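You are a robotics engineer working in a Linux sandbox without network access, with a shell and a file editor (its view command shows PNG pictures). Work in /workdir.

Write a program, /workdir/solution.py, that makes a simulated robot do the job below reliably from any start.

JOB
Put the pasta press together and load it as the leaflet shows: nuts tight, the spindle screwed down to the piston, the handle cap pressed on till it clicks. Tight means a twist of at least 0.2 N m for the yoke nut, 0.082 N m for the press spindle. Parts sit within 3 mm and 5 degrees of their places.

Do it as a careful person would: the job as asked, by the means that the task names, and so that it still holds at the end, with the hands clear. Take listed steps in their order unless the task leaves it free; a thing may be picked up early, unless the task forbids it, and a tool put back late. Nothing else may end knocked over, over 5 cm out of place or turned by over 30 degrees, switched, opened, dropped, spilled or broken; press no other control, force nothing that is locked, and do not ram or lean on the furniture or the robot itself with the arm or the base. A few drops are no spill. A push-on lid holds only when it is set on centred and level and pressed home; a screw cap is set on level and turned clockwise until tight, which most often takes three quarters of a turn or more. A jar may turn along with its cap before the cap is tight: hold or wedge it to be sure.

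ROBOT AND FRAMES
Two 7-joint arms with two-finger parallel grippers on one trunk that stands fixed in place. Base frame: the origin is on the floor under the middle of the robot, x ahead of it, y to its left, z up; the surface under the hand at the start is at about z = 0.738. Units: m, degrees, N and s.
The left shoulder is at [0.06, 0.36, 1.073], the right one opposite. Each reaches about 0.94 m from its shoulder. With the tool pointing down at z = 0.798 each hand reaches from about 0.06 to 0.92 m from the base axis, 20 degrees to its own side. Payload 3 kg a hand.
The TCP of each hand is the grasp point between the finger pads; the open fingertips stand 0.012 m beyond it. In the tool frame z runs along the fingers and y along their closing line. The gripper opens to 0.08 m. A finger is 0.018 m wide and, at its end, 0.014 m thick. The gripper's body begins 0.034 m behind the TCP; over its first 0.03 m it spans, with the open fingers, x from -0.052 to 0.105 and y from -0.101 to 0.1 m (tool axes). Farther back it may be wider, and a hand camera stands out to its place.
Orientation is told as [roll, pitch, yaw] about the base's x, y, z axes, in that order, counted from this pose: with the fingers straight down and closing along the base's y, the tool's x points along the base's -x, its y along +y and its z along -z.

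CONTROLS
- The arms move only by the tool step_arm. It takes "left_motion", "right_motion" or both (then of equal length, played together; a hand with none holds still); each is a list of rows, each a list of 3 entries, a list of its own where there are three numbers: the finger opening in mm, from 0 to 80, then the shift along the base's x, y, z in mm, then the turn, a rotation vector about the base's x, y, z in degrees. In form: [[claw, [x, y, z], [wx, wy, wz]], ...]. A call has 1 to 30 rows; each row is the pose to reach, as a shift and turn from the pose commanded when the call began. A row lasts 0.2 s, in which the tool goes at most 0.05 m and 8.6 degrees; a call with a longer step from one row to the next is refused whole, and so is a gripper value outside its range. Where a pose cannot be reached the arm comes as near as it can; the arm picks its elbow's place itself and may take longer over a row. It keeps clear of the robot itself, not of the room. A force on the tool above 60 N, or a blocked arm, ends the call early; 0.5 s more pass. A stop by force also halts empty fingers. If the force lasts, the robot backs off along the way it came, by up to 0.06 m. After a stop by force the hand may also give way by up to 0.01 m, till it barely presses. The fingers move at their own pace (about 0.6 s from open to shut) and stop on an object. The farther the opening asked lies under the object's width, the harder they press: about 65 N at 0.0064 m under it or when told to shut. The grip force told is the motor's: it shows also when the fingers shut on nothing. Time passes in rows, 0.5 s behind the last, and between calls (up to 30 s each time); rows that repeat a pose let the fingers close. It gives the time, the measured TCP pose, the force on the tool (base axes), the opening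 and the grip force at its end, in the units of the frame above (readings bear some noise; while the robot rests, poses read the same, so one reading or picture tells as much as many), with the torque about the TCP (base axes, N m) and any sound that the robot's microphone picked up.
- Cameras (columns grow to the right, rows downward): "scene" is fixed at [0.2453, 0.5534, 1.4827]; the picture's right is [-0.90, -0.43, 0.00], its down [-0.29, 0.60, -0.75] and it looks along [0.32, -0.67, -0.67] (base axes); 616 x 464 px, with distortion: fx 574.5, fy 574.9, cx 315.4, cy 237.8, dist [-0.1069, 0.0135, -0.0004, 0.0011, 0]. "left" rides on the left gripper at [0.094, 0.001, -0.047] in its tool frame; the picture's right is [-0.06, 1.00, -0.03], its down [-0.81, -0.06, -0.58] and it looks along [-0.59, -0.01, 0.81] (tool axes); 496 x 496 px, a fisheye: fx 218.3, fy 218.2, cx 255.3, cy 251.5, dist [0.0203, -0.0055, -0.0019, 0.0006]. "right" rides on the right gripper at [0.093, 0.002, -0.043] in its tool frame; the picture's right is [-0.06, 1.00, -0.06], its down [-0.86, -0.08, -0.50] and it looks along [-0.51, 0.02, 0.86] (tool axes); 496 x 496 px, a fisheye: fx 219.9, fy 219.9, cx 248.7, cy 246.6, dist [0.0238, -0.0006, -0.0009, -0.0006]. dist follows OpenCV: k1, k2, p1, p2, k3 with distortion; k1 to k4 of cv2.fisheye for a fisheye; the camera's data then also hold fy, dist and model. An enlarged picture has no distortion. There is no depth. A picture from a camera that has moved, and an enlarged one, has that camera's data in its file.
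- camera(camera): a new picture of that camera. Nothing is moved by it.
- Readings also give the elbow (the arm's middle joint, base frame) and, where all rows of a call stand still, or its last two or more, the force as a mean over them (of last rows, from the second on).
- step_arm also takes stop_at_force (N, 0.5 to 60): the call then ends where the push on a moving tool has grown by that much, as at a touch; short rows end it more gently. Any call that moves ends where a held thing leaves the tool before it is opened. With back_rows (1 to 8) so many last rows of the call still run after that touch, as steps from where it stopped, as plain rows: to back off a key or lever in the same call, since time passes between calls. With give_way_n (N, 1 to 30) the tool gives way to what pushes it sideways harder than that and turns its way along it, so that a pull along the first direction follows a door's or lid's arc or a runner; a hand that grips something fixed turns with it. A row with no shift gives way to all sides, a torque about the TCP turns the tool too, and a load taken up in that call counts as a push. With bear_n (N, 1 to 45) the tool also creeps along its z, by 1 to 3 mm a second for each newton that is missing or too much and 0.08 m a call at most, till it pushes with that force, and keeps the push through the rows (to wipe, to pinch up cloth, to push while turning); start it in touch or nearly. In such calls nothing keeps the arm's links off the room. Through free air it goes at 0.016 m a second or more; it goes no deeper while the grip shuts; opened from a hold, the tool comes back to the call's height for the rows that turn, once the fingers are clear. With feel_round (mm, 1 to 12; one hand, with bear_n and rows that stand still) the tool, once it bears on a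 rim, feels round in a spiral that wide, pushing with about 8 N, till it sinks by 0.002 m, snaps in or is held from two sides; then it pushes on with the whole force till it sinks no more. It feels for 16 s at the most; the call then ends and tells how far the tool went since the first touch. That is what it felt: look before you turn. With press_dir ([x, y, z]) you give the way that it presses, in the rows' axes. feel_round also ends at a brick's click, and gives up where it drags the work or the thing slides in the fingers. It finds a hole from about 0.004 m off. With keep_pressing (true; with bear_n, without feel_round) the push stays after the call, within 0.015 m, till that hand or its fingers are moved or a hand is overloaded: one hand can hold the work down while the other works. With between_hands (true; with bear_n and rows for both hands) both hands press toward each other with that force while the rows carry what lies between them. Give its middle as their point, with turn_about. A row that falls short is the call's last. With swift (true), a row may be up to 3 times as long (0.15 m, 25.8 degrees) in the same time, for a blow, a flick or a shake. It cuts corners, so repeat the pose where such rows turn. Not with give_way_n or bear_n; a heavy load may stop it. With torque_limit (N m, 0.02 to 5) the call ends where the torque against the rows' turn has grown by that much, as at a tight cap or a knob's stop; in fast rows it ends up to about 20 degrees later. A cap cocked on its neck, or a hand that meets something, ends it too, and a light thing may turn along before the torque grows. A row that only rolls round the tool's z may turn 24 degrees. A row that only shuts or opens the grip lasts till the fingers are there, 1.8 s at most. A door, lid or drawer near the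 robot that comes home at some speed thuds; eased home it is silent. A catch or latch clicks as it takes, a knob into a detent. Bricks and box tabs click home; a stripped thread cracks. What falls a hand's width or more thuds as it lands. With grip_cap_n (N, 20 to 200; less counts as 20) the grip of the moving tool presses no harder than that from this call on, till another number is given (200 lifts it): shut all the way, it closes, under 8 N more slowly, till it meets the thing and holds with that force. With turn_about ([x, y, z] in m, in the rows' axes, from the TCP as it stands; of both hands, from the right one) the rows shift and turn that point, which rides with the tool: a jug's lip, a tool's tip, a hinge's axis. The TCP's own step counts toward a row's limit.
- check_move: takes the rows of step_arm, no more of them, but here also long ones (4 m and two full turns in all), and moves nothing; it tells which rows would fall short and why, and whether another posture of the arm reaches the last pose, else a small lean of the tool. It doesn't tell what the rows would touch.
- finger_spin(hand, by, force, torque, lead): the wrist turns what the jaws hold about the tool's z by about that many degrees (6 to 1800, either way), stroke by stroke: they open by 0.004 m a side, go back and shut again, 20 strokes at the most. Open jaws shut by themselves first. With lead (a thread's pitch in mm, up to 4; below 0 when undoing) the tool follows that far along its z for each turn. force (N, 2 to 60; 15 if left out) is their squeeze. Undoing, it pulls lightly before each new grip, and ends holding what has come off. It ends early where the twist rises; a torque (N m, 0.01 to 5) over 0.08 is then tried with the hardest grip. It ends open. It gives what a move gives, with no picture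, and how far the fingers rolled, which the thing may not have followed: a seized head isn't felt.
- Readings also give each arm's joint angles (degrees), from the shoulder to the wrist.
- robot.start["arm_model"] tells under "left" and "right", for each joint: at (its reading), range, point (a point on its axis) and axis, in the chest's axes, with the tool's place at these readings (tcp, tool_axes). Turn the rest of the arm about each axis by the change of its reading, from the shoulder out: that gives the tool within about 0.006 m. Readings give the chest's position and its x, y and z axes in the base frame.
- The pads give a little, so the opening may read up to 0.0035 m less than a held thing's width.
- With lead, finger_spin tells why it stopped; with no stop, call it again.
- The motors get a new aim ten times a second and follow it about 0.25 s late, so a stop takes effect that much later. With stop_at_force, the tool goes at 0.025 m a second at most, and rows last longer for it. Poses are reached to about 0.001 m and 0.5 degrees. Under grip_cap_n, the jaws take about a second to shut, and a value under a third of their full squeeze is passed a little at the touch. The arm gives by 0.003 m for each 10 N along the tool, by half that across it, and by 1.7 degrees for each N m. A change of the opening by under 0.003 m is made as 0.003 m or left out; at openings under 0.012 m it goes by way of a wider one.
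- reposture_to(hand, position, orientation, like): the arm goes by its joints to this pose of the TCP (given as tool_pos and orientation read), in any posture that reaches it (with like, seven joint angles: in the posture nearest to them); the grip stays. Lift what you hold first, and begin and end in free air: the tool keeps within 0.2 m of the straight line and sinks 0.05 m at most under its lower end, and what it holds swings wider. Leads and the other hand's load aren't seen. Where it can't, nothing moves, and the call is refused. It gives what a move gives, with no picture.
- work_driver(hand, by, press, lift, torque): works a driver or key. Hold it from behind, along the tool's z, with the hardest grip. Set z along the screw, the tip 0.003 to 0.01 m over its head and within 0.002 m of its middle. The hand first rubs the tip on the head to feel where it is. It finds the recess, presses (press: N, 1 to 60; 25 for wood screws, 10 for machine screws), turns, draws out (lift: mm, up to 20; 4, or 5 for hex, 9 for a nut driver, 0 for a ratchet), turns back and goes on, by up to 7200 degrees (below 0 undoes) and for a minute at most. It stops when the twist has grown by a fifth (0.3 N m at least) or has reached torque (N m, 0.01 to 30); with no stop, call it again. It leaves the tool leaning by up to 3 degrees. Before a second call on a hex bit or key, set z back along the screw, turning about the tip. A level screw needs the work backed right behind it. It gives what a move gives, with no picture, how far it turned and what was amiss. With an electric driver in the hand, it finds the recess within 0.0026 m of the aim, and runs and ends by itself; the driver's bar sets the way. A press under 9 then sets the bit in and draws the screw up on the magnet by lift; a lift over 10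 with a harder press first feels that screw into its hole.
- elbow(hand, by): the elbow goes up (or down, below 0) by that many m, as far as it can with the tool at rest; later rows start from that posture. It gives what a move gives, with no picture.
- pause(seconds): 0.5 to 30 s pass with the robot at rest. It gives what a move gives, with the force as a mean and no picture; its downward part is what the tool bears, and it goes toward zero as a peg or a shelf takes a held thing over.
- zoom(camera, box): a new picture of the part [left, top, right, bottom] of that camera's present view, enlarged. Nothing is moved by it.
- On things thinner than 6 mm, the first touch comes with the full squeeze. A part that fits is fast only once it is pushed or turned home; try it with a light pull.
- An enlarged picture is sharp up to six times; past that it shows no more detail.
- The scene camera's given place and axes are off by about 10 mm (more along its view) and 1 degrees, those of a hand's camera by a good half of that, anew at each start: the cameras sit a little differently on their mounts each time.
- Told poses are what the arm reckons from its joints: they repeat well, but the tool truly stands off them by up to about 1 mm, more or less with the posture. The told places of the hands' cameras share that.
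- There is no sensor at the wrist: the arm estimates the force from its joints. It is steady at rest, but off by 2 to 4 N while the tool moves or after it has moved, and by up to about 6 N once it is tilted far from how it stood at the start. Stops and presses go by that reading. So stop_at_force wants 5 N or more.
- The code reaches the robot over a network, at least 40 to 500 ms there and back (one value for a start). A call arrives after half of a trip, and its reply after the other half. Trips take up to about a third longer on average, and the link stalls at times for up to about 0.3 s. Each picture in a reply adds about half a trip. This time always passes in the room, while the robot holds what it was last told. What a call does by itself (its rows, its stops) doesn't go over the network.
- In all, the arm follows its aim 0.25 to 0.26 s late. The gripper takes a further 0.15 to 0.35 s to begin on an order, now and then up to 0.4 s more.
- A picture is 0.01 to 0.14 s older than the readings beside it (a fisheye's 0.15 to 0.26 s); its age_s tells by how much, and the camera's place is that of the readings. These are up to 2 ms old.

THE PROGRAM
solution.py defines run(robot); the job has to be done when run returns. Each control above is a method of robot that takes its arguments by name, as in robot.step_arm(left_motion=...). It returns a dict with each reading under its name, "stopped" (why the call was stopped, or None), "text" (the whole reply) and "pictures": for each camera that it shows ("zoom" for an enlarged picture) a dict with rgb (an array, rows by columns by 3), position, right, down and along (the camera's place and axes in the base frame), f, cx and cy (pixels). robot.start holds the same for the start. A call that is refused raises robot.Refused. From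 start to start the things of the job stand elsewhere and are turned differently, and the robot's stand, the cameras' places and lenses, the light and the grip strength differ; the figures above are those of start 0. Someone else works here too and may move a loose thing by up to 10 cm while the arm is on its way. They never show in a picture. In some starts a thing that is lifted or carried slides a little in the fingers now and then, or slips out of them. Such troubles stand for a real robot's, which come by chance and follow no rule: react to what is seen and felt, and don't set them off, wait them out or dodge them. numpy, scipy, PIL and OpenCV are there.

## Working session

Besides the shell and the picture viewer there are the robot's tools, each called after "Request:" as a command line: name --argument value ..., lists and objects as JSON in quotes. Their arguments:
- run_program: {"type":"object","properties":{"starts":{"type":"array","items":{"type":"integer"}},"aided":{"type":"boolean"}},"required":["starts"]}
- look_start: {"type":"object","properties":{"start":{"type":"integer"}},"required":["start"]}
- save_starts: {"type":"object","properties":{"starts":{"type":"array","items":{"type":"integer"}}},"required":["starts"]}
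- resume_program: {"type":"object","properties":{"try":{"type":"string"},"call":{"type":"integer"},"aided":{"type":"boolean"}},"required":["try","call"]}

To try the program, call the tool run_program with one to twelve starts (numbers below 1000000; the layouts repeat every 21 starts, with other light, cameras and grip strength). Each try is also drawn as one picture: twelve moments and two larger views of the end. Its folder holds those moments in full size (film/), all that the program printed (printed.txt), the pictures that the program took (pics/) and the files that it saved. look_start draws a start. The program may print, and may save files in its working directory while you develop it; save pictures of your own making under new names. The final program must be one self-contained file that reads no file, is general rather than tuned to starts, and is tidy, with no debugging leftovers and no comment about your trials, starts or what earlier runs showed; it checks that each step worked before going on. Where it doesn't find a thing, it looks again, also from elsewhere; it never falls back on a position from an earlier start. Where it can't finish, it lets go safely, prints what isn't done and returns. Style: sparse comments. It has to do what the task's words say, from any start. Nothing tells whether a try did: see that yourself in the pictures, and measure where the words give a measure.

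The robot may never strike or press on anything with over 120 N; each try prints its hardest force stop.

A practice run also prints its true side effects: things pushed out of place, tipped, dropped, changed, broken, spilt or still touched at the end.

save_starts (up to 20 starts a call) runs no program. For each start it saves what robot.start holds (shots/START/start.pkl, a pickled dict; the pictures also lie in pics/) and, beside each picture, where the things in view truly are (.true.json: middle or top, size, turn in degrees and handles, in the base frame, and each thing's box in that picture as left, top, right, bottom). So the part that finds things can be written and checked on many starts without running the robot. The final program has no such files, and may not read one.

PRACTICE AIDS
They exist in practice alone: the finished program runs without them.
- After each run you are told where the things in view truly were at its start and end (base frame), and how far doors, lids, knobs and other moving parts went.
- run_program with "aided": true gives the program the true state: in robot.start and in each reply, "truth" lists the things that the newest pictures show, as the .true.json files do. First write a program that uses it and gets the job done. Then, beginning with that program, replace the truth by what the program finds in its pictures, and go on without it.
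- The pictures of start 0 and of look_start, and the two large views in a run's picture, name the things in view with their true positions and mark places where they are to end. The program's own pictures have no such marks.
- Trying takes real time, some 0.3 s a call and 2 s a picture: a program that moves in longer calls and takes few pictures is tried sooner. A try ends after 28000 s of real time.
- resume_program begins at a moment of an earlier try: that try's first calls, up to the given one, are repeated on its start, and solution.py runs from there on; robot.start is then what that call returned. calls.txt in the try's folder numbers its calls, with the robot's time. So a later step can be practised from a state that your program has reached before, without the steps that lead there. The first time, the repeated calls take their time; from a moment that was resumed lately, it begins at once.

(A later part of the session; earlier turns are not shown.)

Request:
run_program --starts '[1,6,7,15]'

```text
start 1: the program ran to its end; ended at 352 s after 203 calls; force stops 0; side effects: press dough broken; picture: runs/030_start1/film.png
truly, at the start (base frame, m): bronze die middle [0.5, -0.269, 0.746], turned -131.0 degrees; press barrel middle [0.912, 0.114, 0.786], turned -143.0 degrees; roll of stiff dough middle [0.674, 0.139, 0.772], turned -152.0 degrees; press piston middle [0.754, 0.023, 0.756], turned 110.0 degrees; press pillar middle [0.737, -0.249, 0.813], turned 84.0 degrees; press pillar middle [0.75, -0.286, 0.813], turned -13.0 degrees; press yoke middle [0.505, -0.129, 0.751], turned -50.0 degrees; press handle middle [0.599, -0.357, 0.746], turned 67.0 degrees; yoke nut middle [0.557, 0.108, 0.746], turned -110.0 degrees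; yoke nut middle [0.605, -0.463, 0.746], turned -139.0 degrees; press spindle middle [0.711, -0.332, 0.809], turned -160.0 degrees; handle cap middle [0.521, -0.324, 0.748], turned -177.0 degrees
truly, at the end (base frame, m): bronze die middle [0.5, -0.269, 0.746], turned -131.0 degrees; press barrel middle [0.912, 0.114, 0.786], turned -143.0 degrees; roll of stiff dough middle [0.673, 0.139, 0.772], turned -151.0 degrees; press piston middle [0.754, 0.023, 0.756], turned 110.0 degrees; press pillar middle [0.737, -0.249, 0.813], turned 84.0 degrees; press pillar middle [0.75, -0.286, 0.813], turned -13.0 degrees; press yoke middle [0.505, -0.129, 0.751], turned -50.0 degrees; press handle middle [0.599, -0.357, 0.746], turned 67.0 degrees; yoke nut middle [0.557, 0.108, 0.746], turned -110.0 degrees; yoke nut middle [0.605, -0.463, 0.746], turned -139.0 degrees; press spindle middle [0.711, -0.332, 0.809], turned -160.0 degrees; handle cap middle [0.521, -0.324, 0.748], turned -177.0 degrees; sauce pot lid middle [0.61, 0.192, 0.752], turned -111.0 degrees; hard cheese cube middle [0.812, 0.2, 0.759], turned -64.0 degrees; hard cheese cube middle [0.79, 0.248, 0.759], turned -72.0 degrees; cheese board middle [0.79, 0.248, 0.743], turned -66.0 degrees

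start 6: the program ran to its end; ended at 341 s after 200 calls; force stops 0; side effects: none; picture: runs/030_start6/film.png
truly, at the start (base frame, m): bronze die middle [0.545, 0.331, 0.741], turned 157.0 degrees; press barrel middle [0.519, 0.224, 0.782], turned -1.0 degrees; roll of stiff dough middle [0.391, 0.381, 0.767], turned -79.0 degrees; press piston middle [0.657, 0.353, 0.751], turned -71.0 degrees; press pillar middle [0.679, -0.052, 0.81], turned 91.0 degrees; press pillar middle [0.666, -0.09, 0.81], turned 4.0 degrees; press yoke middle [0.536, -0.119, 0.746], turned -96.0 degrees; press handle middle [0.749, 0.337, 0.741], turned 77.0 degrees; yoke nut middle [0.532, 0.145, 0.741], turned 1.0 degrees; yoke nut middle [0.733, 0.095, 0.741], turned 101.0 degrees; press spindle middle [0.678, -0.158, 0.805], turned -33.0 degrees; sauce pot lid middle [0.547, 0.49, 0.747], turned -130.0 degrees; hard cheese cube middle [0.698, 0.471, 0.752], turned -71.0 degrees; hard cheese cube middle [0.684, 0.516, 0.752], turned -79.0 degrees; cheese board middle [0.684, 0.516, 0.737], turned -73.0 degrees; hard cheese cube middle [0.67, 0.562, 0.752], turned -69.0 degrees
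truly, at the end (base frame, m): bronze die middle [0.545, 0.331, 0.741], turned 157.0 degrees; press barrel middle [0.519, 0.224, 0.782], turned -1.0 degrees; roll of stiff dough middle [0.39, 0.381, 0.767], turned -74.0 degrees; press piston middle [0.657, 0.353, 0.751], turned -71.0 degrees; press pillar middle [0.679, -0.052, 0.81], turned 91.0 degrees; press pillar middle [0.666, -0.09, 0.81], turned 4.0 degrees; press yoke middle [0.536, -0.119, 0.746], turned -96.0 degrees; press handle middle [0.749, 0.337, 0.741], turned 77.0 degrees; yoke nut middle [0.532, 0.145, 0.741], turned 1.0 degrees; yoke nut middle [0.733, 0.095, 0.741], turned 101.0 degrees; press spindle middle [0.678, -0.158, 0.805], turned -33.0 degrees; sauce pot lid middle [0.547, 0.49, 0.747], turned -130.0 degrees; sauce pot middle [0.487, 0.594, 0.754], turned -75.0 degrees; hard cheese cube middle [0.698, 0.471, 0.752], turned -71.0 degrees; hard cheese cube middle [0.684, 0.516, 0.752], turned -79.0 degrees; cheese board middle [0.684, 0.516, 0.737], turned -73.0 degrees

start 7: the program ran to its end; ended at 339 s after 200 calls; force stops 0; side effects: none; picture: runs/030_start7/film.png
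truly, at the start (base frame, m): bronze die middle [0.807, -0.349, 0.739], turned 169.0 degrees; press barrel middle [0.577, 0.144, 0.78], turned 1.0 degrees; roll of stiff dough middle [0.556, 0.295, 0.765], turned 64.0 degrees; press piston middle [0.616, 0.035, 0.75], turned 144.0 degrees; press pillar middle [0.762, -0.282, 0.808], turned 163.0 degrees; press pillar middle [0.72, -0.294, 0.808], turned -87.0 degrees; press yoke middle [0.579, -0.331, 0.744], turned -99.0 degrees; press handle middle [0.776, -0.04, 0.739], turned -119.0 degrees; yoke nut middle [0.604, -0.114, 0.739], turned 9.0 degrees; yoke nut middle [0.462, -0.143, 0.739], turned 149.0 degrees; press spindle middle [0.691, -0.352, 0.803], turned -74.0 degrees; handle cap middle [0.519, -0.089, 0.741], turned -32.0 degrees; peg board middle [0.73, -0.308, 0.752], turned -131.0 degrees
truly, at the end (base frame, m): bronze die middle [0.807, -0.349, 0.739], turned 169.0 degrees; press barrel middle [0.577, 0.144, 0.78], turned 1.0 degrees; roll of stiff dough middle [0.556, 0.295, 0.765], turned 62.0 degrees; press piston middle [0.616, 0.035, 0.75], turned 144.0 degrees; press pillar middle [0.762, -0.282, 0.808], turned 163.0 degrees; press pillar middle [0.72, -0.294, 0.808], turned -87.0 degrees; press yoke middle [0.579, -0.331, 0.744], turned -99.0 degrees; press handle middle [0.776, -0.04, 0.739], turned -119.0 degrees; yoke nut middle [0.604, -0.114, 0.739], turned 9.0 degrees; yoke nut middle [0.462, -0.143, 0.739], turned 149.0 degrees; press spindle middle [0.691, -0.352, 0.803], turned -74.0 degrees; handle cap middle [0.519, -0.089, 0.741], turned -32.0 degrees; sauce pot lid middle [0.664, 0.278, 0.745], turned -108.0 degrees; sauce pot middle [0.655, 0.416, 0.751], turned -77.0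 degrees; hard cheese cube middle [0.767, 0.292, 0.75], turned -95.0 degrees; hard cheese cube middle [0.766, 0.343, 0.75], turned -85.0 degrees

start 15: the program ran to its end; ended at 363 s after 200 calls; force stops 0; side effects: press dough broken; picture: runs/030_start15/film.png
truly, at the start (base frame, m): bronze die middle [0.505, -0.163, 0.751], turned -24.0 degrees; press barrel middle [0.504, 0.022, 0.792], turned 148.0 degrees; roll of stiff dough middle [0.613, 0.343, 0.778], turned 41.0 degrees; press piston middle [0.612, 0.245, 0.762], turned 18.0 degrees; press pillar middle [0.709, -0.053, 0.82], turned -122.0 degrees; press pillar middle [0.713, -0.146, 0.82], turned -57.0 degrees; press yoke middle [0.577, -0.114, 0.756], turned 166.0 degrees; press handle middle [0.47, 0.19, 0.751], turned -112.0 degrees; yoke nut middle [0.836, 0.032, 0.751], turned -167.0 degrees; yoke nut middle [0.867, -0.027, 0.751], turned 78.0 degrees; press spindle middle [0.73, -0.184, 0.815], turned 85.0 degrees; handle cap middle [0.797, 0.191, 0.753], turned 141.0 degrees; peg board middle [0.723, -0.126, 0.764], turned -83.0 degrees
truly, at the end (base frame, m): bronze die middle [0.505, -0.163, 0.751], turned -24.0 degrees; press barrel middle [0.504, 0.022, 0.792], turned 148.0 degrees; roll of stiff dough middle [0.613, 0.342, 0.778], turned 39.0 degrees; press piston middle [0.612, 0.245, 0.762], turned 18.0 degrees; press pillar middle [0.709, -0.053, 0.82], turned -122.0 degrees; press pillar middle [0.713, -0.146, 0.82], turned -57.0 degrees; press yoke middle [0.577, -0.114, 0.756], turned 166.0 degrees; press handle middle [0.47, 0.19, 0.751], turned -112.0 degrees; yoke nut middle [0.836, 0.032, 0.751], turned -167.0 degrees; yoke nut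 middle [0.867, -0.027, 0.751], turned 78.0 degrees; press spindle middle [0.73, -0.184, 0.815], turned 85.0 degrees; handle cap middle [0.797, 0.191, 0.753], turned 141.0 degrees; hard cheese cube middle [0.702, 0.426, 0.764], turned -105.0 degrees; sauce pot lid middle [0.545, 0.453, 0.758], turned -101.0 degrees; hard cheese cube middle [0.715, 0.471, 0.764], turned -113.0 degrees; cheese board middle [0.715, 0.471, 0.749], turned -107.0 degrees
```

```bash
cd /workdir && grep "^DOUGH" runs/030_start*/log.txt | cut -c10- | sed 's/\/log.txt:DOUGH//'
```

```text
start1 2.0 3.1/1.8 1.5/0.2 1.5/0.1 1.5/0.1 1.5/0.0 1.5/0.1 1.5/0.1 1.5/0.0 1.5/0.1 1.5/0.1 1.5/0.0 1.5/0.0
start1 2.6 2.3/0.7 2.3/0.8 1.9/0.1 2.7/0.8 2.3/0.9 2.3/0.8 1.9/0.1 2.7/1.0 2.3/0.8 2.3/1.1 1.9/0.1 2.7/0.8
start1 3.2 3.5/1.1 3.1/1.1 3.1/0.1 3.1/0.1 3.1/0.1 3.1/0.1 3.1/0.1 3.1/0.1 3.1/0.1 3.1/0.1 3.1/0.1 3.1/0.1
start15 2.0 1.7/1.3 3.0/2.1L 1.7/1.2 2.0/0.4 1.8/0.7 1.7/0.5 1.7/0.3 1.7/0.5 1.7/0.1 1.7/0.1 1.7/0.1 1.7/0.0
start15 2.6 2.6/1.0 2.7/0.8 2.6/0.9 2.4/0.9 2.2/0.5 2.2/0.1 2.2/0.1 2.2/0.0 2.2/0.1 2.2/0.0 2.2/0.1 2.2/0.1
start15 3.2 3.1/1.1 3.0/0.6 2.9/0.8 2.1/0.1 2.9/0.9 2.9/0.2 2.9/0.4 2.9/0.1 2.9/0.1 2.9/0.0 2.9/0.1 2.9/0.2
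start6 2.0 2.2/1.4L 1.9/1.2L 1.7/1.1 3.6/2.6L 3.1/2.4L 1.9/1.1L 1.9/0.8 3.4/3.0L 2.2/1.2L 1.9/0.9L 1.7/1.0 3.4/2.2L
start6 2.6 3.6/2.3L 2.4/1.9 4.1/3.4L 3.9/2.9L 2.6/1.8L 2.4/1.4 4.1/3.2L 3.9/3.0L 2.4/1.1L 2.4/1.8 3.6/2.2L 2.2/3.4
start6 3.2 2.6/3.5 2.9/3.5 4.6/3.5L 2.9/3.4L 2.9/1.7L 4.4/3.4L 2.9/3.5 4.6/3.5L 2.9/3.5 2.4/3.6L 3.6/2.9L 2.9/3.5
start7 2.0 1.9/1.6L 1.7/1.1 3.4/2.6L 2.0/1.0L 1.7/0.9 3.5/2.8L 2.2/1.1L 1.9/1.1L 2.0/7.0L 1.8/0.5 1.7/0.8 1.7/0.0
start7 2.6 2.5/1.0 2.3/1.0 1.4/0.1 2.6/0.2 2.4/0.8 2.2/0.9 2.2/0.2 2.2/0.1 2.2/0.1 2.2/0.1 2.2/0.0 2.2/0.0
start7 3.2 2.9/1.2 5.0/1.9 4.9/2.1 5.0/2.2 2.0/0.1 5.0/2.5 5.0/2.5 5.0/2.0 5.0/2.2 5.0/2.2 2.0/0.1 5.0/2.1
```

```bash
cd /workdir && wc -l src/* && cat tmp/build
```

```text
  210 src/a_base.py
  215 src/b_arm.py
  253 src/c_shapes.py
  189 src/d_find.py
  150 src/e_body.py
  278 src/f_plan.py
  280 src/g_work.py
  337 src/h_job.py
 1912 total
#!/bin/bash
# build            -> dev build;  build RUN CP -> dev build resuming from a checkpoint;  build final
cd /workdir
if [ "$1" = final ]; then
  cat src/*.py | grep -v '# dev$' | sed 's/^          self.survey()/        self.survey()/' > solution.py
else
  R=None; [ -n "$1" ] && R="'/workdir/runs/$1/cp_$2.pkl'" && grep "CHECKPOINT $2 " runs/$1/log.txt
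  (cat src/*.py tmp/dev.py; echo "RESUME = $R"; [ -n "$3" ] && cat $3) > solution.py
fi
python -m py_compile solution.py && (python -m pyflakes solution.py 2>/dev/null; true)
```

```bash
cd /workdir && cat src/a_base.py src/b_arm.py
```

```text
"""Assembles and loads the pasta press, guided by the two hand cameras and by touch."""
import contextlib
import copy
import functools
import heapq
import itertools
from collections import namedtuple

import cv2
import numpy as np
from scipy import ndimage
from scipy.optimize import least_squares
from scipy.spatial.transform import Rotation

MM = 0.001
UP = np.array([0.0, 0.0, 1.0])
FINGERS_DOWN = np.diag([-1.0, 1.0, -1.0])


class Trouble(Exception):
    """A step did not work out."""


def first(items):
    return items[0]


def unit(v):
    return v / np.maximum(np.linalg.norm(v, axis=-1, keepdims=True), 1e-12)


def turn(rotvec):
    return Rotation.from_rotvec(np.asarray(rotvec, float), degrees=True).as_matrix()


def turn_of(matrix):
    return Rotation.from_matrix(matrix).as_rotvec(degrees=True)


def yawed(angle):
    return turn([0, 0, angle])


def heading(v):
    return float(np.degrees(np.arctan2(v[1], v[0])))


def wrap(angle, period=360.0):
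    return (angle + period / 2) % period - period / 2


def at_height(p, z):
    return np.array([p[0], p[1], z])


def apart(p, q):
    return float(np.hypot(p[0] - q[0], p[1] - q[1]))


# ---------------------------------------------------------------- pictures

class View:
    """A picture of a hand camera; mount corrects the told camera pose (shift, turn)."""

    def __init__(self, picture, mount):
        self.rgb = np.ascontiguousarray(picture['rgb'])
        self.told_pos = np.array(picture['position'], float)
        u, _, vt = np.linalg.svd(np.column_stack([picture[k] for k in ('right', 'down', 'along')]))
        self.told_axes = u @ vt
        self.focal = np.array([picture['f'], picture.get('fy') or picture['f']], float)
        self.centre = np.array([picture['cx'], picture['cy']], float) - 0.5
        self.fisheye = picture.get('model') == 'fisheye'
        if self.fisheye:
            self.lens = np.r_[np.asarray(picture['dist'], float)[::-1], 1.0]
        self.slopes = {}
        self.remount(mount)

    def remount(self, mount):
        self.pos = self.told_pos + self.told_axes @ mount[:3]
        self.axes = self.told_axes @ turn(mount[3:])

    def project(self, points):
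        p = (points - self.pos) @ self.axes
        if self.fisheye:
            r = np.maximum(np.hypot(p[..., 0], p[..., 1]), 1e-9)
            angle = np.minimum(np.arctan2(r, p[..., 2]), 1.5)
            gain = angle * np.polyval(self.lens, angle ** 2) / r
        else:
            gain = 1 / np.maximum(p[..., 2], 1e-4)
        return p[..., :2] * gain[..., None] * self.focal + self.centre

    def sees(self, points, past_fingers=True):
        """Whether points lie in the picture and clear of the hand's own outline."""
        px = self.project(points)
        size = np.array(self.rgb.shape[1::-1])
        inside = np.all((px > 2) & (px < size - 3), axis=-1)
        if self.fisheye:
            inside &= np.linalg.norm(px - self.centre, axis=-1) < 0.485 * size[0]
        p = (points - self.pos) @ self.axes
        inside &= p[..., 1] < 0.9 * p[..., 2]
        if past_fingers:
            inside &= (p[..., 1] < 0.25 * p[..., 2]) | (np.abs(p[..., 0]) < 0.28 * p[..., 2])
        return inside

    def sample(self, image, px):
        px = np.asarray(px, np.float32)
        return cv2.remap(image, px[..., 0], px[..., 1], cv2.INTER_LINEAR, borderMode=cv2.BORDER_REPLICATE)

    def gradient(self, sigma):
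        """Colour contrast across columns and across rows, as steps of log brightness."""
        if sigma not in self.slopes:
            image = blur(np.log(self.rgb.astype(np.float32) + 20), sigma)
            gain = 2.5 * np.hypot(sigma, 0.9) / 8
            self.slopes = {sigma: [cv2.Sobel(image, cv2.CV_32F, dx, 1 - dx, scale=gain) for dx in (1, 0)]}
        return self.slopes[sigma]


class Grid:
    """Level raster; rows run along x, columns along y."""

    def __init__(self, low, high, step):
        self.low, self.step = np.array(low[:2], float), step
        self.shape = tuple(np.ceil((np.array(high[:2]) - self.low) / step).astype(int))

    def points(self, z):
        return self.place(np.moveaxis(np.indices(self.shape), 0, -1), z)

    def place(self, cells, z):
        xy = self.low + np.asarray(cells) * self.step
        return np.concatenate([xy, np.broadcast_to(z, xy.shape[:-1])[..., None]], axis=-1)

    def cell(self, points):
        cells = np.rint((np.asarray(points)[..., :2] - self.low) / self.step).astype(int)
        cells = np.clip(cells, 0, np.array(self.shape) - 1)
        return cells[..., 0], cells[..., 1]


def blur(image, sigma):
    return cv2.GaussianBlur(image, (0, 0), sigma)


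def peak_offset(before, peak, after):
    return np.clip(0.5 * (before - after) / np.minimum(before - 2 * peak + after, -1e-9), -1, 1)


# ---------------------------------------------------------------- camera calibration

def table_matches(views, height, step, reach):
    """Pairs of table points that two views show with the same grain."""
    middle = np.mean([v.pos for v in views], axis=0)
    grid = Grid(middle - [0.27, 0.36, 0], middle + [0.33, 0.36, 0], step)
    points = grid.points(height)
    half, span = 11, int(np.ceil(reach / step))
    wide = half + span
    maps = []
    for view in views:
        grey = np.log(view.sample(view.rgb, view.project(points)).mean(axis=2, dtype=np.float32) + 10)
        grain = blur(grey, 0.9) - blur(grey, 4)
        plain = view.sees(points) & (unit(view.pos - points)[..., 2] > 0.6)
        if reach < 20 * MM:
            plain &= np.abs(grain) < 0.2
        maps.append((np.clip(grain, -0.06, 0.06), ndimage.minimum_filter(plain, 2 * half + 1)))
    matches = []
    for a, b in itertools.combinations(range(len(views)), 2):
        both = maps[a][1] & maps[b][1]
        cells = []
        for i, j in itertools.product(*(range(wide, n - wide, 2 * half) for n in grid.shape)):
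            if not both[i, j]:
                continue
            score = cv2.matchTemplate(maps[b][0][i - wide:i + wide + 1, j - wide:j + wide + 1],
                                      maps[a][0][i - half:i + half + 1, j - half:j + half + 1],
                                      cv2.TM_CCOEFF_NORMED)
            _, best, _, (v, u) = cv2.minMaxLoc(score)
            if best > 0.7 and 0 < u < 2 * span and 0 < v < 2 * span:
                cells.append([i, j, i + u - span + peak_offset(*score[u - 1:u + 2, v]),
                              j + v - span + peak_offset(*score[u, v - 1:v + 2])])
        if cells:
            cells = np.array(cells)
            rays = [(grid.place(c, height) - views[k].pos) @ views[k].axes
                    for k, c in ((a, cells[:, :2]), (b, cells[:, 2:]))]
            matches.append((a, b, *rays))
    return matches


def calibrate(views, height):
    """The camera's mount and the table's height at which all views agree on the table's grain."""
    def on_table(view, rays, z):
        d = rays @ view.axes.T
        return view.pos[:2] + d[:, :2] * ((z - view.pos[2]) / d[:, 2:])

    def apply(x):
        mount = np.r_[x[:3] * MM, x[3:6] / 10]
        for view in views:
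            view.remount(mount)
        return mount, height + x[6] * MM

    def misfit(x, matches):
        _, z = apply(x)
        gaps = [on_table(views[a], p, z) - on_table(views[b], q, z) for a, b, p, q in matches]
        nearer = np.mean([v.told_pos[2] - height for v in views]) / np.mean([v.pos[2] - z for v in views])
        return np.r_[np.concatenate(gaps).ravel() * nearer / MM, x / 30]

    x = np.zeros(7)
    for step, reach, scale in ((3, 48, 2.0), (2, 10, 0.7), (1.3, 4, 0.4)):
        matches = table_matches(views, apply(x)[1], step * MM, reach * MM)
        if sum(len(m[2]) for m in matches) < 40:
            raise Trouble('the hand camera sees too little of the table')
        for soft in (4 * scale, scale):
            x = least_squares(misfit, x, loss='cauchy', f_scale=soft, args=(matches,), xtol=1e-4).x
    return apply(x)


# ---------------------------------------------------------------- arms

def attitude(yaw, lean=(0, 0, 0)):
    """Tool axes: fingers down, turned by yaw, then leant by a level rotation vector."""
    return turn(lean) @ yawed(yaw) @ FINGERS_DOWN


def lean_of(axes):
    axis = np.cross(-UP, axes[:, 2])
    return unit(axis) * np.degrees(np.arctan2(np.linalg.norm(axis), -axes[2, 2]))


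def yaw_of(axes):
    return heading(-(turn(-lean_of(axes)) @ axes)[:, 0])


class Arm:
    """One arm with its gripper and camera; pos and axes follow the commanded pose."""

    def __init__(self, robot, readings, side):
        self.robot, self.readings, self.side = robot, readings, side
        self.sign = 1 if side == 'left' else -1
        self.model = {k: np.array(v, float) for k, v in robot.start['arm_model'][side].items()}
        self.shoulder = self.model['point'][0] + readings['chest position']
        self.pos, self.axes = self.measured()
        self.settled, self.resting = 1, True
        self.claw, self.heard = 80 * MM, ''
        self.mount = np.zeros(6)
        self.lens = View(robot.start['pictures'][side], self.mount)
        self.bracket = (self.lens.told_pos - self.pos) @ self.axes, self.axes.T @ self.lens.told_axes

    def read(self, name):
        return np.array(self.readings[f'{self.side}_{name}'], float)

    def measured(self):
        spin = Rotation.from_euler('xyz', self.read('orientation'), degrees=True).as_matrix()
        return self.read('tool_pos'), spin @ FINGERS_DOWN

    def call(self, control, **arguments):
        reply = getattr(self.robot, control)(**arguments)
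        self.readings.update({k: v for k, v in reply.items() if k != 'pictures'})
        self.heard += str(reply.get('heard') or '')
        return reply

    def trust_readings(self, share=1.0):
        pos, axes = self.measured()
        pos = pos - self.give()
        self.pos = self.pos + share * (pos - self.pos)
        self.axes = turn(share * turn_of(axes @ self.axes.T)) @ self.axes
        if share == 1.0:
            self.settled = 1

    def give(self):
        force = self.read('contact_force')
        if np.linalg.norm(force) < 4:
            return np.zeros(3)
        return 0.15 * MM * (force + self.axes[:, 2] * (force @ self.axes[:, 2]))

    def play(self, poses, free=True, **options):
        """Runs (position, axes) rows; free tells that the hand ends up touching nothing."""
        rows = [[self.claw / MM, ((p - self.pos) / MM).tolist(), turn_of(a @ self.axes.T).tolist()] for p, a in poses]
        reply = self.call('step_arm', **{f'{self.side}_motion': rows}, **options)
        self.pos, self.axes = poses[-1]
        self.resting = False
        astray = np.linalg.norm(self.measured()[0] - self.give() - self.pos) > 3 * MM
        if reply['stopped'] or astray or {'bear_n', 'give_way_n'} & set(options):
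            self.trust_readings()
        elif free:
            self.settled = min(self.settled + 1, 6)
            self.trust_readings(1 / self.settled)
        return reply

    def wrist_angle(self, pos, axes):
        """About what the last joint reads in this pose with the elbow up."""
        return wrap(self.sign * (yaw_of(axes) - heading(pos - self.shoulder)) + 45) - 45

    def path(self, start, goal, stride=45 * MM):
        """Rows from one pose to another, turning the way round that the wrist allows."""
        yaws = [heading(p - self.shoulder) + self.sign * self.wrist_angle(p, a) for p, a in (start, goal)]
        leans = [lean_of(a) for _, a in (start, goal)]
        angle = np.hypot(yaws[1] - yaws[0], 1.3 * np.linalg.norm(leans[1] - leans[0]))
        count = max(1, int(np.ceil(max(np.linalg.norm(goal[0] - start[0]) / stride, angle / 7.8))))
        pace = np.r_[0.3, 0.7, np.ones(count - 2), 0.7, 0.3] if count > 1 and stride > 5 * MM else np.ones(count)
        return [(start[0] + (goal[0] - start[0]) * t,
                 attitude(yaws[0] + (yaws[1] - yaws[0]) * t, leans[0] + (leans[1] - leans[0]) * t))
                for t in np.cumsum(pace) / count]

    def move(self, pos, axes=None, stride=45 * MM, rest=0, **options):
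        rows = self.path((self.pos, self.axes), (np.array(pos, float), self.axes if axes is None else axes), stride)
        return self.follow(rows + rows[-1:] * rest, **options)

    def follow(self, rows, **options):
        for first in range(0, len(rows), 22):
            reply = self.play(rows[first:first + 22], **options)
            if reply['stopped']:
                break
        return reply

    def pose_at(self, joints):
        pos, axes = self.model['tcp'], np.eye(3)
        for point, axis, angle in list(zip(self.model['point'], self.model['axis'], joints - self.model['at']))[::-1]:
            spin = turn(axis * angle)
            pos, axes = point + spin @ (pos - point), spin @ axes
        return pos, axes

    def raise_elbow(self):
        """Brings the elbow straight up, as the clearances are reckoned, with the tool nearly at rest."""
        def misfit(joints, swivel):
            pos, axes = self.pose_at(joints)
            return np.r_[(pos - here[0]) / MM, 5 * turn_of(axes @ here[1].T), joints[2] - swivel]

        orientation = Rotation.from_matrix(self.axes @ FINGERS_DOWN).as_euler('xyz', degrees=True)
        joints = self.read('joint angles')
        here = self.pose_at(joints)
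        for swivel in np.linspace(joints[2], 0, int((abs(joints[2]) + 45) / 25))[1:]:
            joints = least_squares(misfit, joints, args=(swivel,)).x
            with contextlib.suppress(self.robot.Refused):
                self.call('reposture_to', hand=self.side, position=self.pos.tolist(), orientation=orientation.tolist(),
                          like=joints.tolist())
                self.settled, self.resting = 3, False

    def set_claw(self, opening, rows=1, **options):
        self.claw = float(np.clip(opening, 0, 80 * MM))
        self.play([(self.pos, self.axes)] * rows, free=False, **options)
        return float(self.read('opening'))

    def squeeze(self):
        """The grip force as a mean of several readings."""
        forces = [self.read('grip_force')]
        for _ in range(3):
            self.call('pause', seconds=0.5)
            forces.append(self.read('grip_force'))
        return float(np.mean(forces))

    def pinch_softly(self, width):
        """Feels for an opening that holds a soft thing; much under its width the jaws would crush it."""
        aim = width - 1.5 * MM
        for attempt in range(24):
            self.set_claw(aim + 4.5 * MM, rows=2)
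            opening = self.set_claw(aim, rows=4)
            force = self.squeeze()
            if force > 3.1 - 0.1 * max(0, attempt - 10):
                break
            if opening > aim - 0.2 * MM:
                aim -= np.clip(0.7 * (2.0 - force), -0.5, 0.9) * MM
        self.claw = min(aim, opening + 1.0 * MM)
        return opening

    def nudge(self, step):
        return self.move(self.pos + step, stride=2 * MM, rest=2, free=False)

    def press(self, depth, limit, till_click=False):
        """Presses down by depth, or as far as the limit of force allows, and takes the force off again."""
        start, asked = self.measured()[0], np.zeros(3)
        for _ in range(30):
            short, force = depth - (start - self.measured()[0])[2], self.read('contact_force')
            if short < 0.4 * MM or force[2] > limit or (till_click and self.clicked()):
                break
            step = at_height(0.15 * MM * force * (np.abs(force) > 2), -min(short, (5 if force[2] < limit - 12 else 2) * MM))
            asked += step
            if self.nudge(step)['stopped']:
                break
        slack = self.measured()[0] - start - asked
        if self.read('contact_force')[2] > 3:
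            self.move(self.pos + slack, stride=4 * MM, rest=3, free=False)
        self.trust_readings()

    def clicked(self):
        return 'snap' in self.heard or 'click' in self.heard

    def spin(self, angle, lead, torque):
        """Turns what lies between the fingers, and tells whether the twist rose to the torque."""
        reply = self.call('finger_spin', hand=self.side, by=angle, force=25, lead=lead, torque=torque)
        self.claw, self.resting = float(self.read('opening')), False
        self.trust_readings()
        return 'torque asked' in str(reply['stopped'])

    def camera_at(self, pos, axes):
        self.lens.told_pos, self.lens.told_axes = pos + axes @ self.bracket[0], axes @ self.bracket[1]
        self.lens.remount(self.mount)
        return self.lens

    def come_to_rest(self):
        for _ in range(4):
            if self.resting:
                break
            pos, axes = self.measured()
            self.call('pause', seconds=0.5)
            self.resting = (np.linalg.norm(self.measured()[0] - pos) < 0.2 * MM
                            and np.linalg.norm(turn_of(self.measured()[1] @ axes.T)) < 0.12)

    def enlarge(self, low, high):
        self.come_to_rest()
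        box = np.r_[np.maximum(low, 0), np.minimum(high, self.lens.rgb.shape[1::-1])]
        reply = self.call('zoom', camera=self.side, box=[int(round(v)) for v in box])
        return View(reply['pictures']['zoom'], self.mount)

    def overview(self):
        """A wide picture of what lies under and ahead of the hand."""
        lens = self.camera_at(*self.measured())
        middle = lens.project(lens.pos + lens.axes[:, 2] - UP)
        middle[1] = max(middle[1], lens.centre[1] - 0.3 * lens.focal[1])
        return self.enlarge(middle - 0.6 * lens.focal, middle + 0.6 * lens.focal)

    def zoom(self, centre, radius):
        """An enlarged picture of a ball round a point."""
        lens = self.camera_at(*self.measured())
        sight = unit(centre - lens.pos)
        across = unit(np.cross(lens.axes[:, 1], sight))
        px = lens.project(centre + radius * np.array([across, -across, np.cross(sight, across), np.cross(across, sight)]))
        middle = np.clip((px.min(axis=0) + px.max(axis=0)) / 2, 30, np.array(lens.rgb.shape[1::-1]) - 30)
        half = np.clip(np.ptp(px, axis=0) / 2, 28, 130)
        return self.enlarge(middle - half, middle + half)
```

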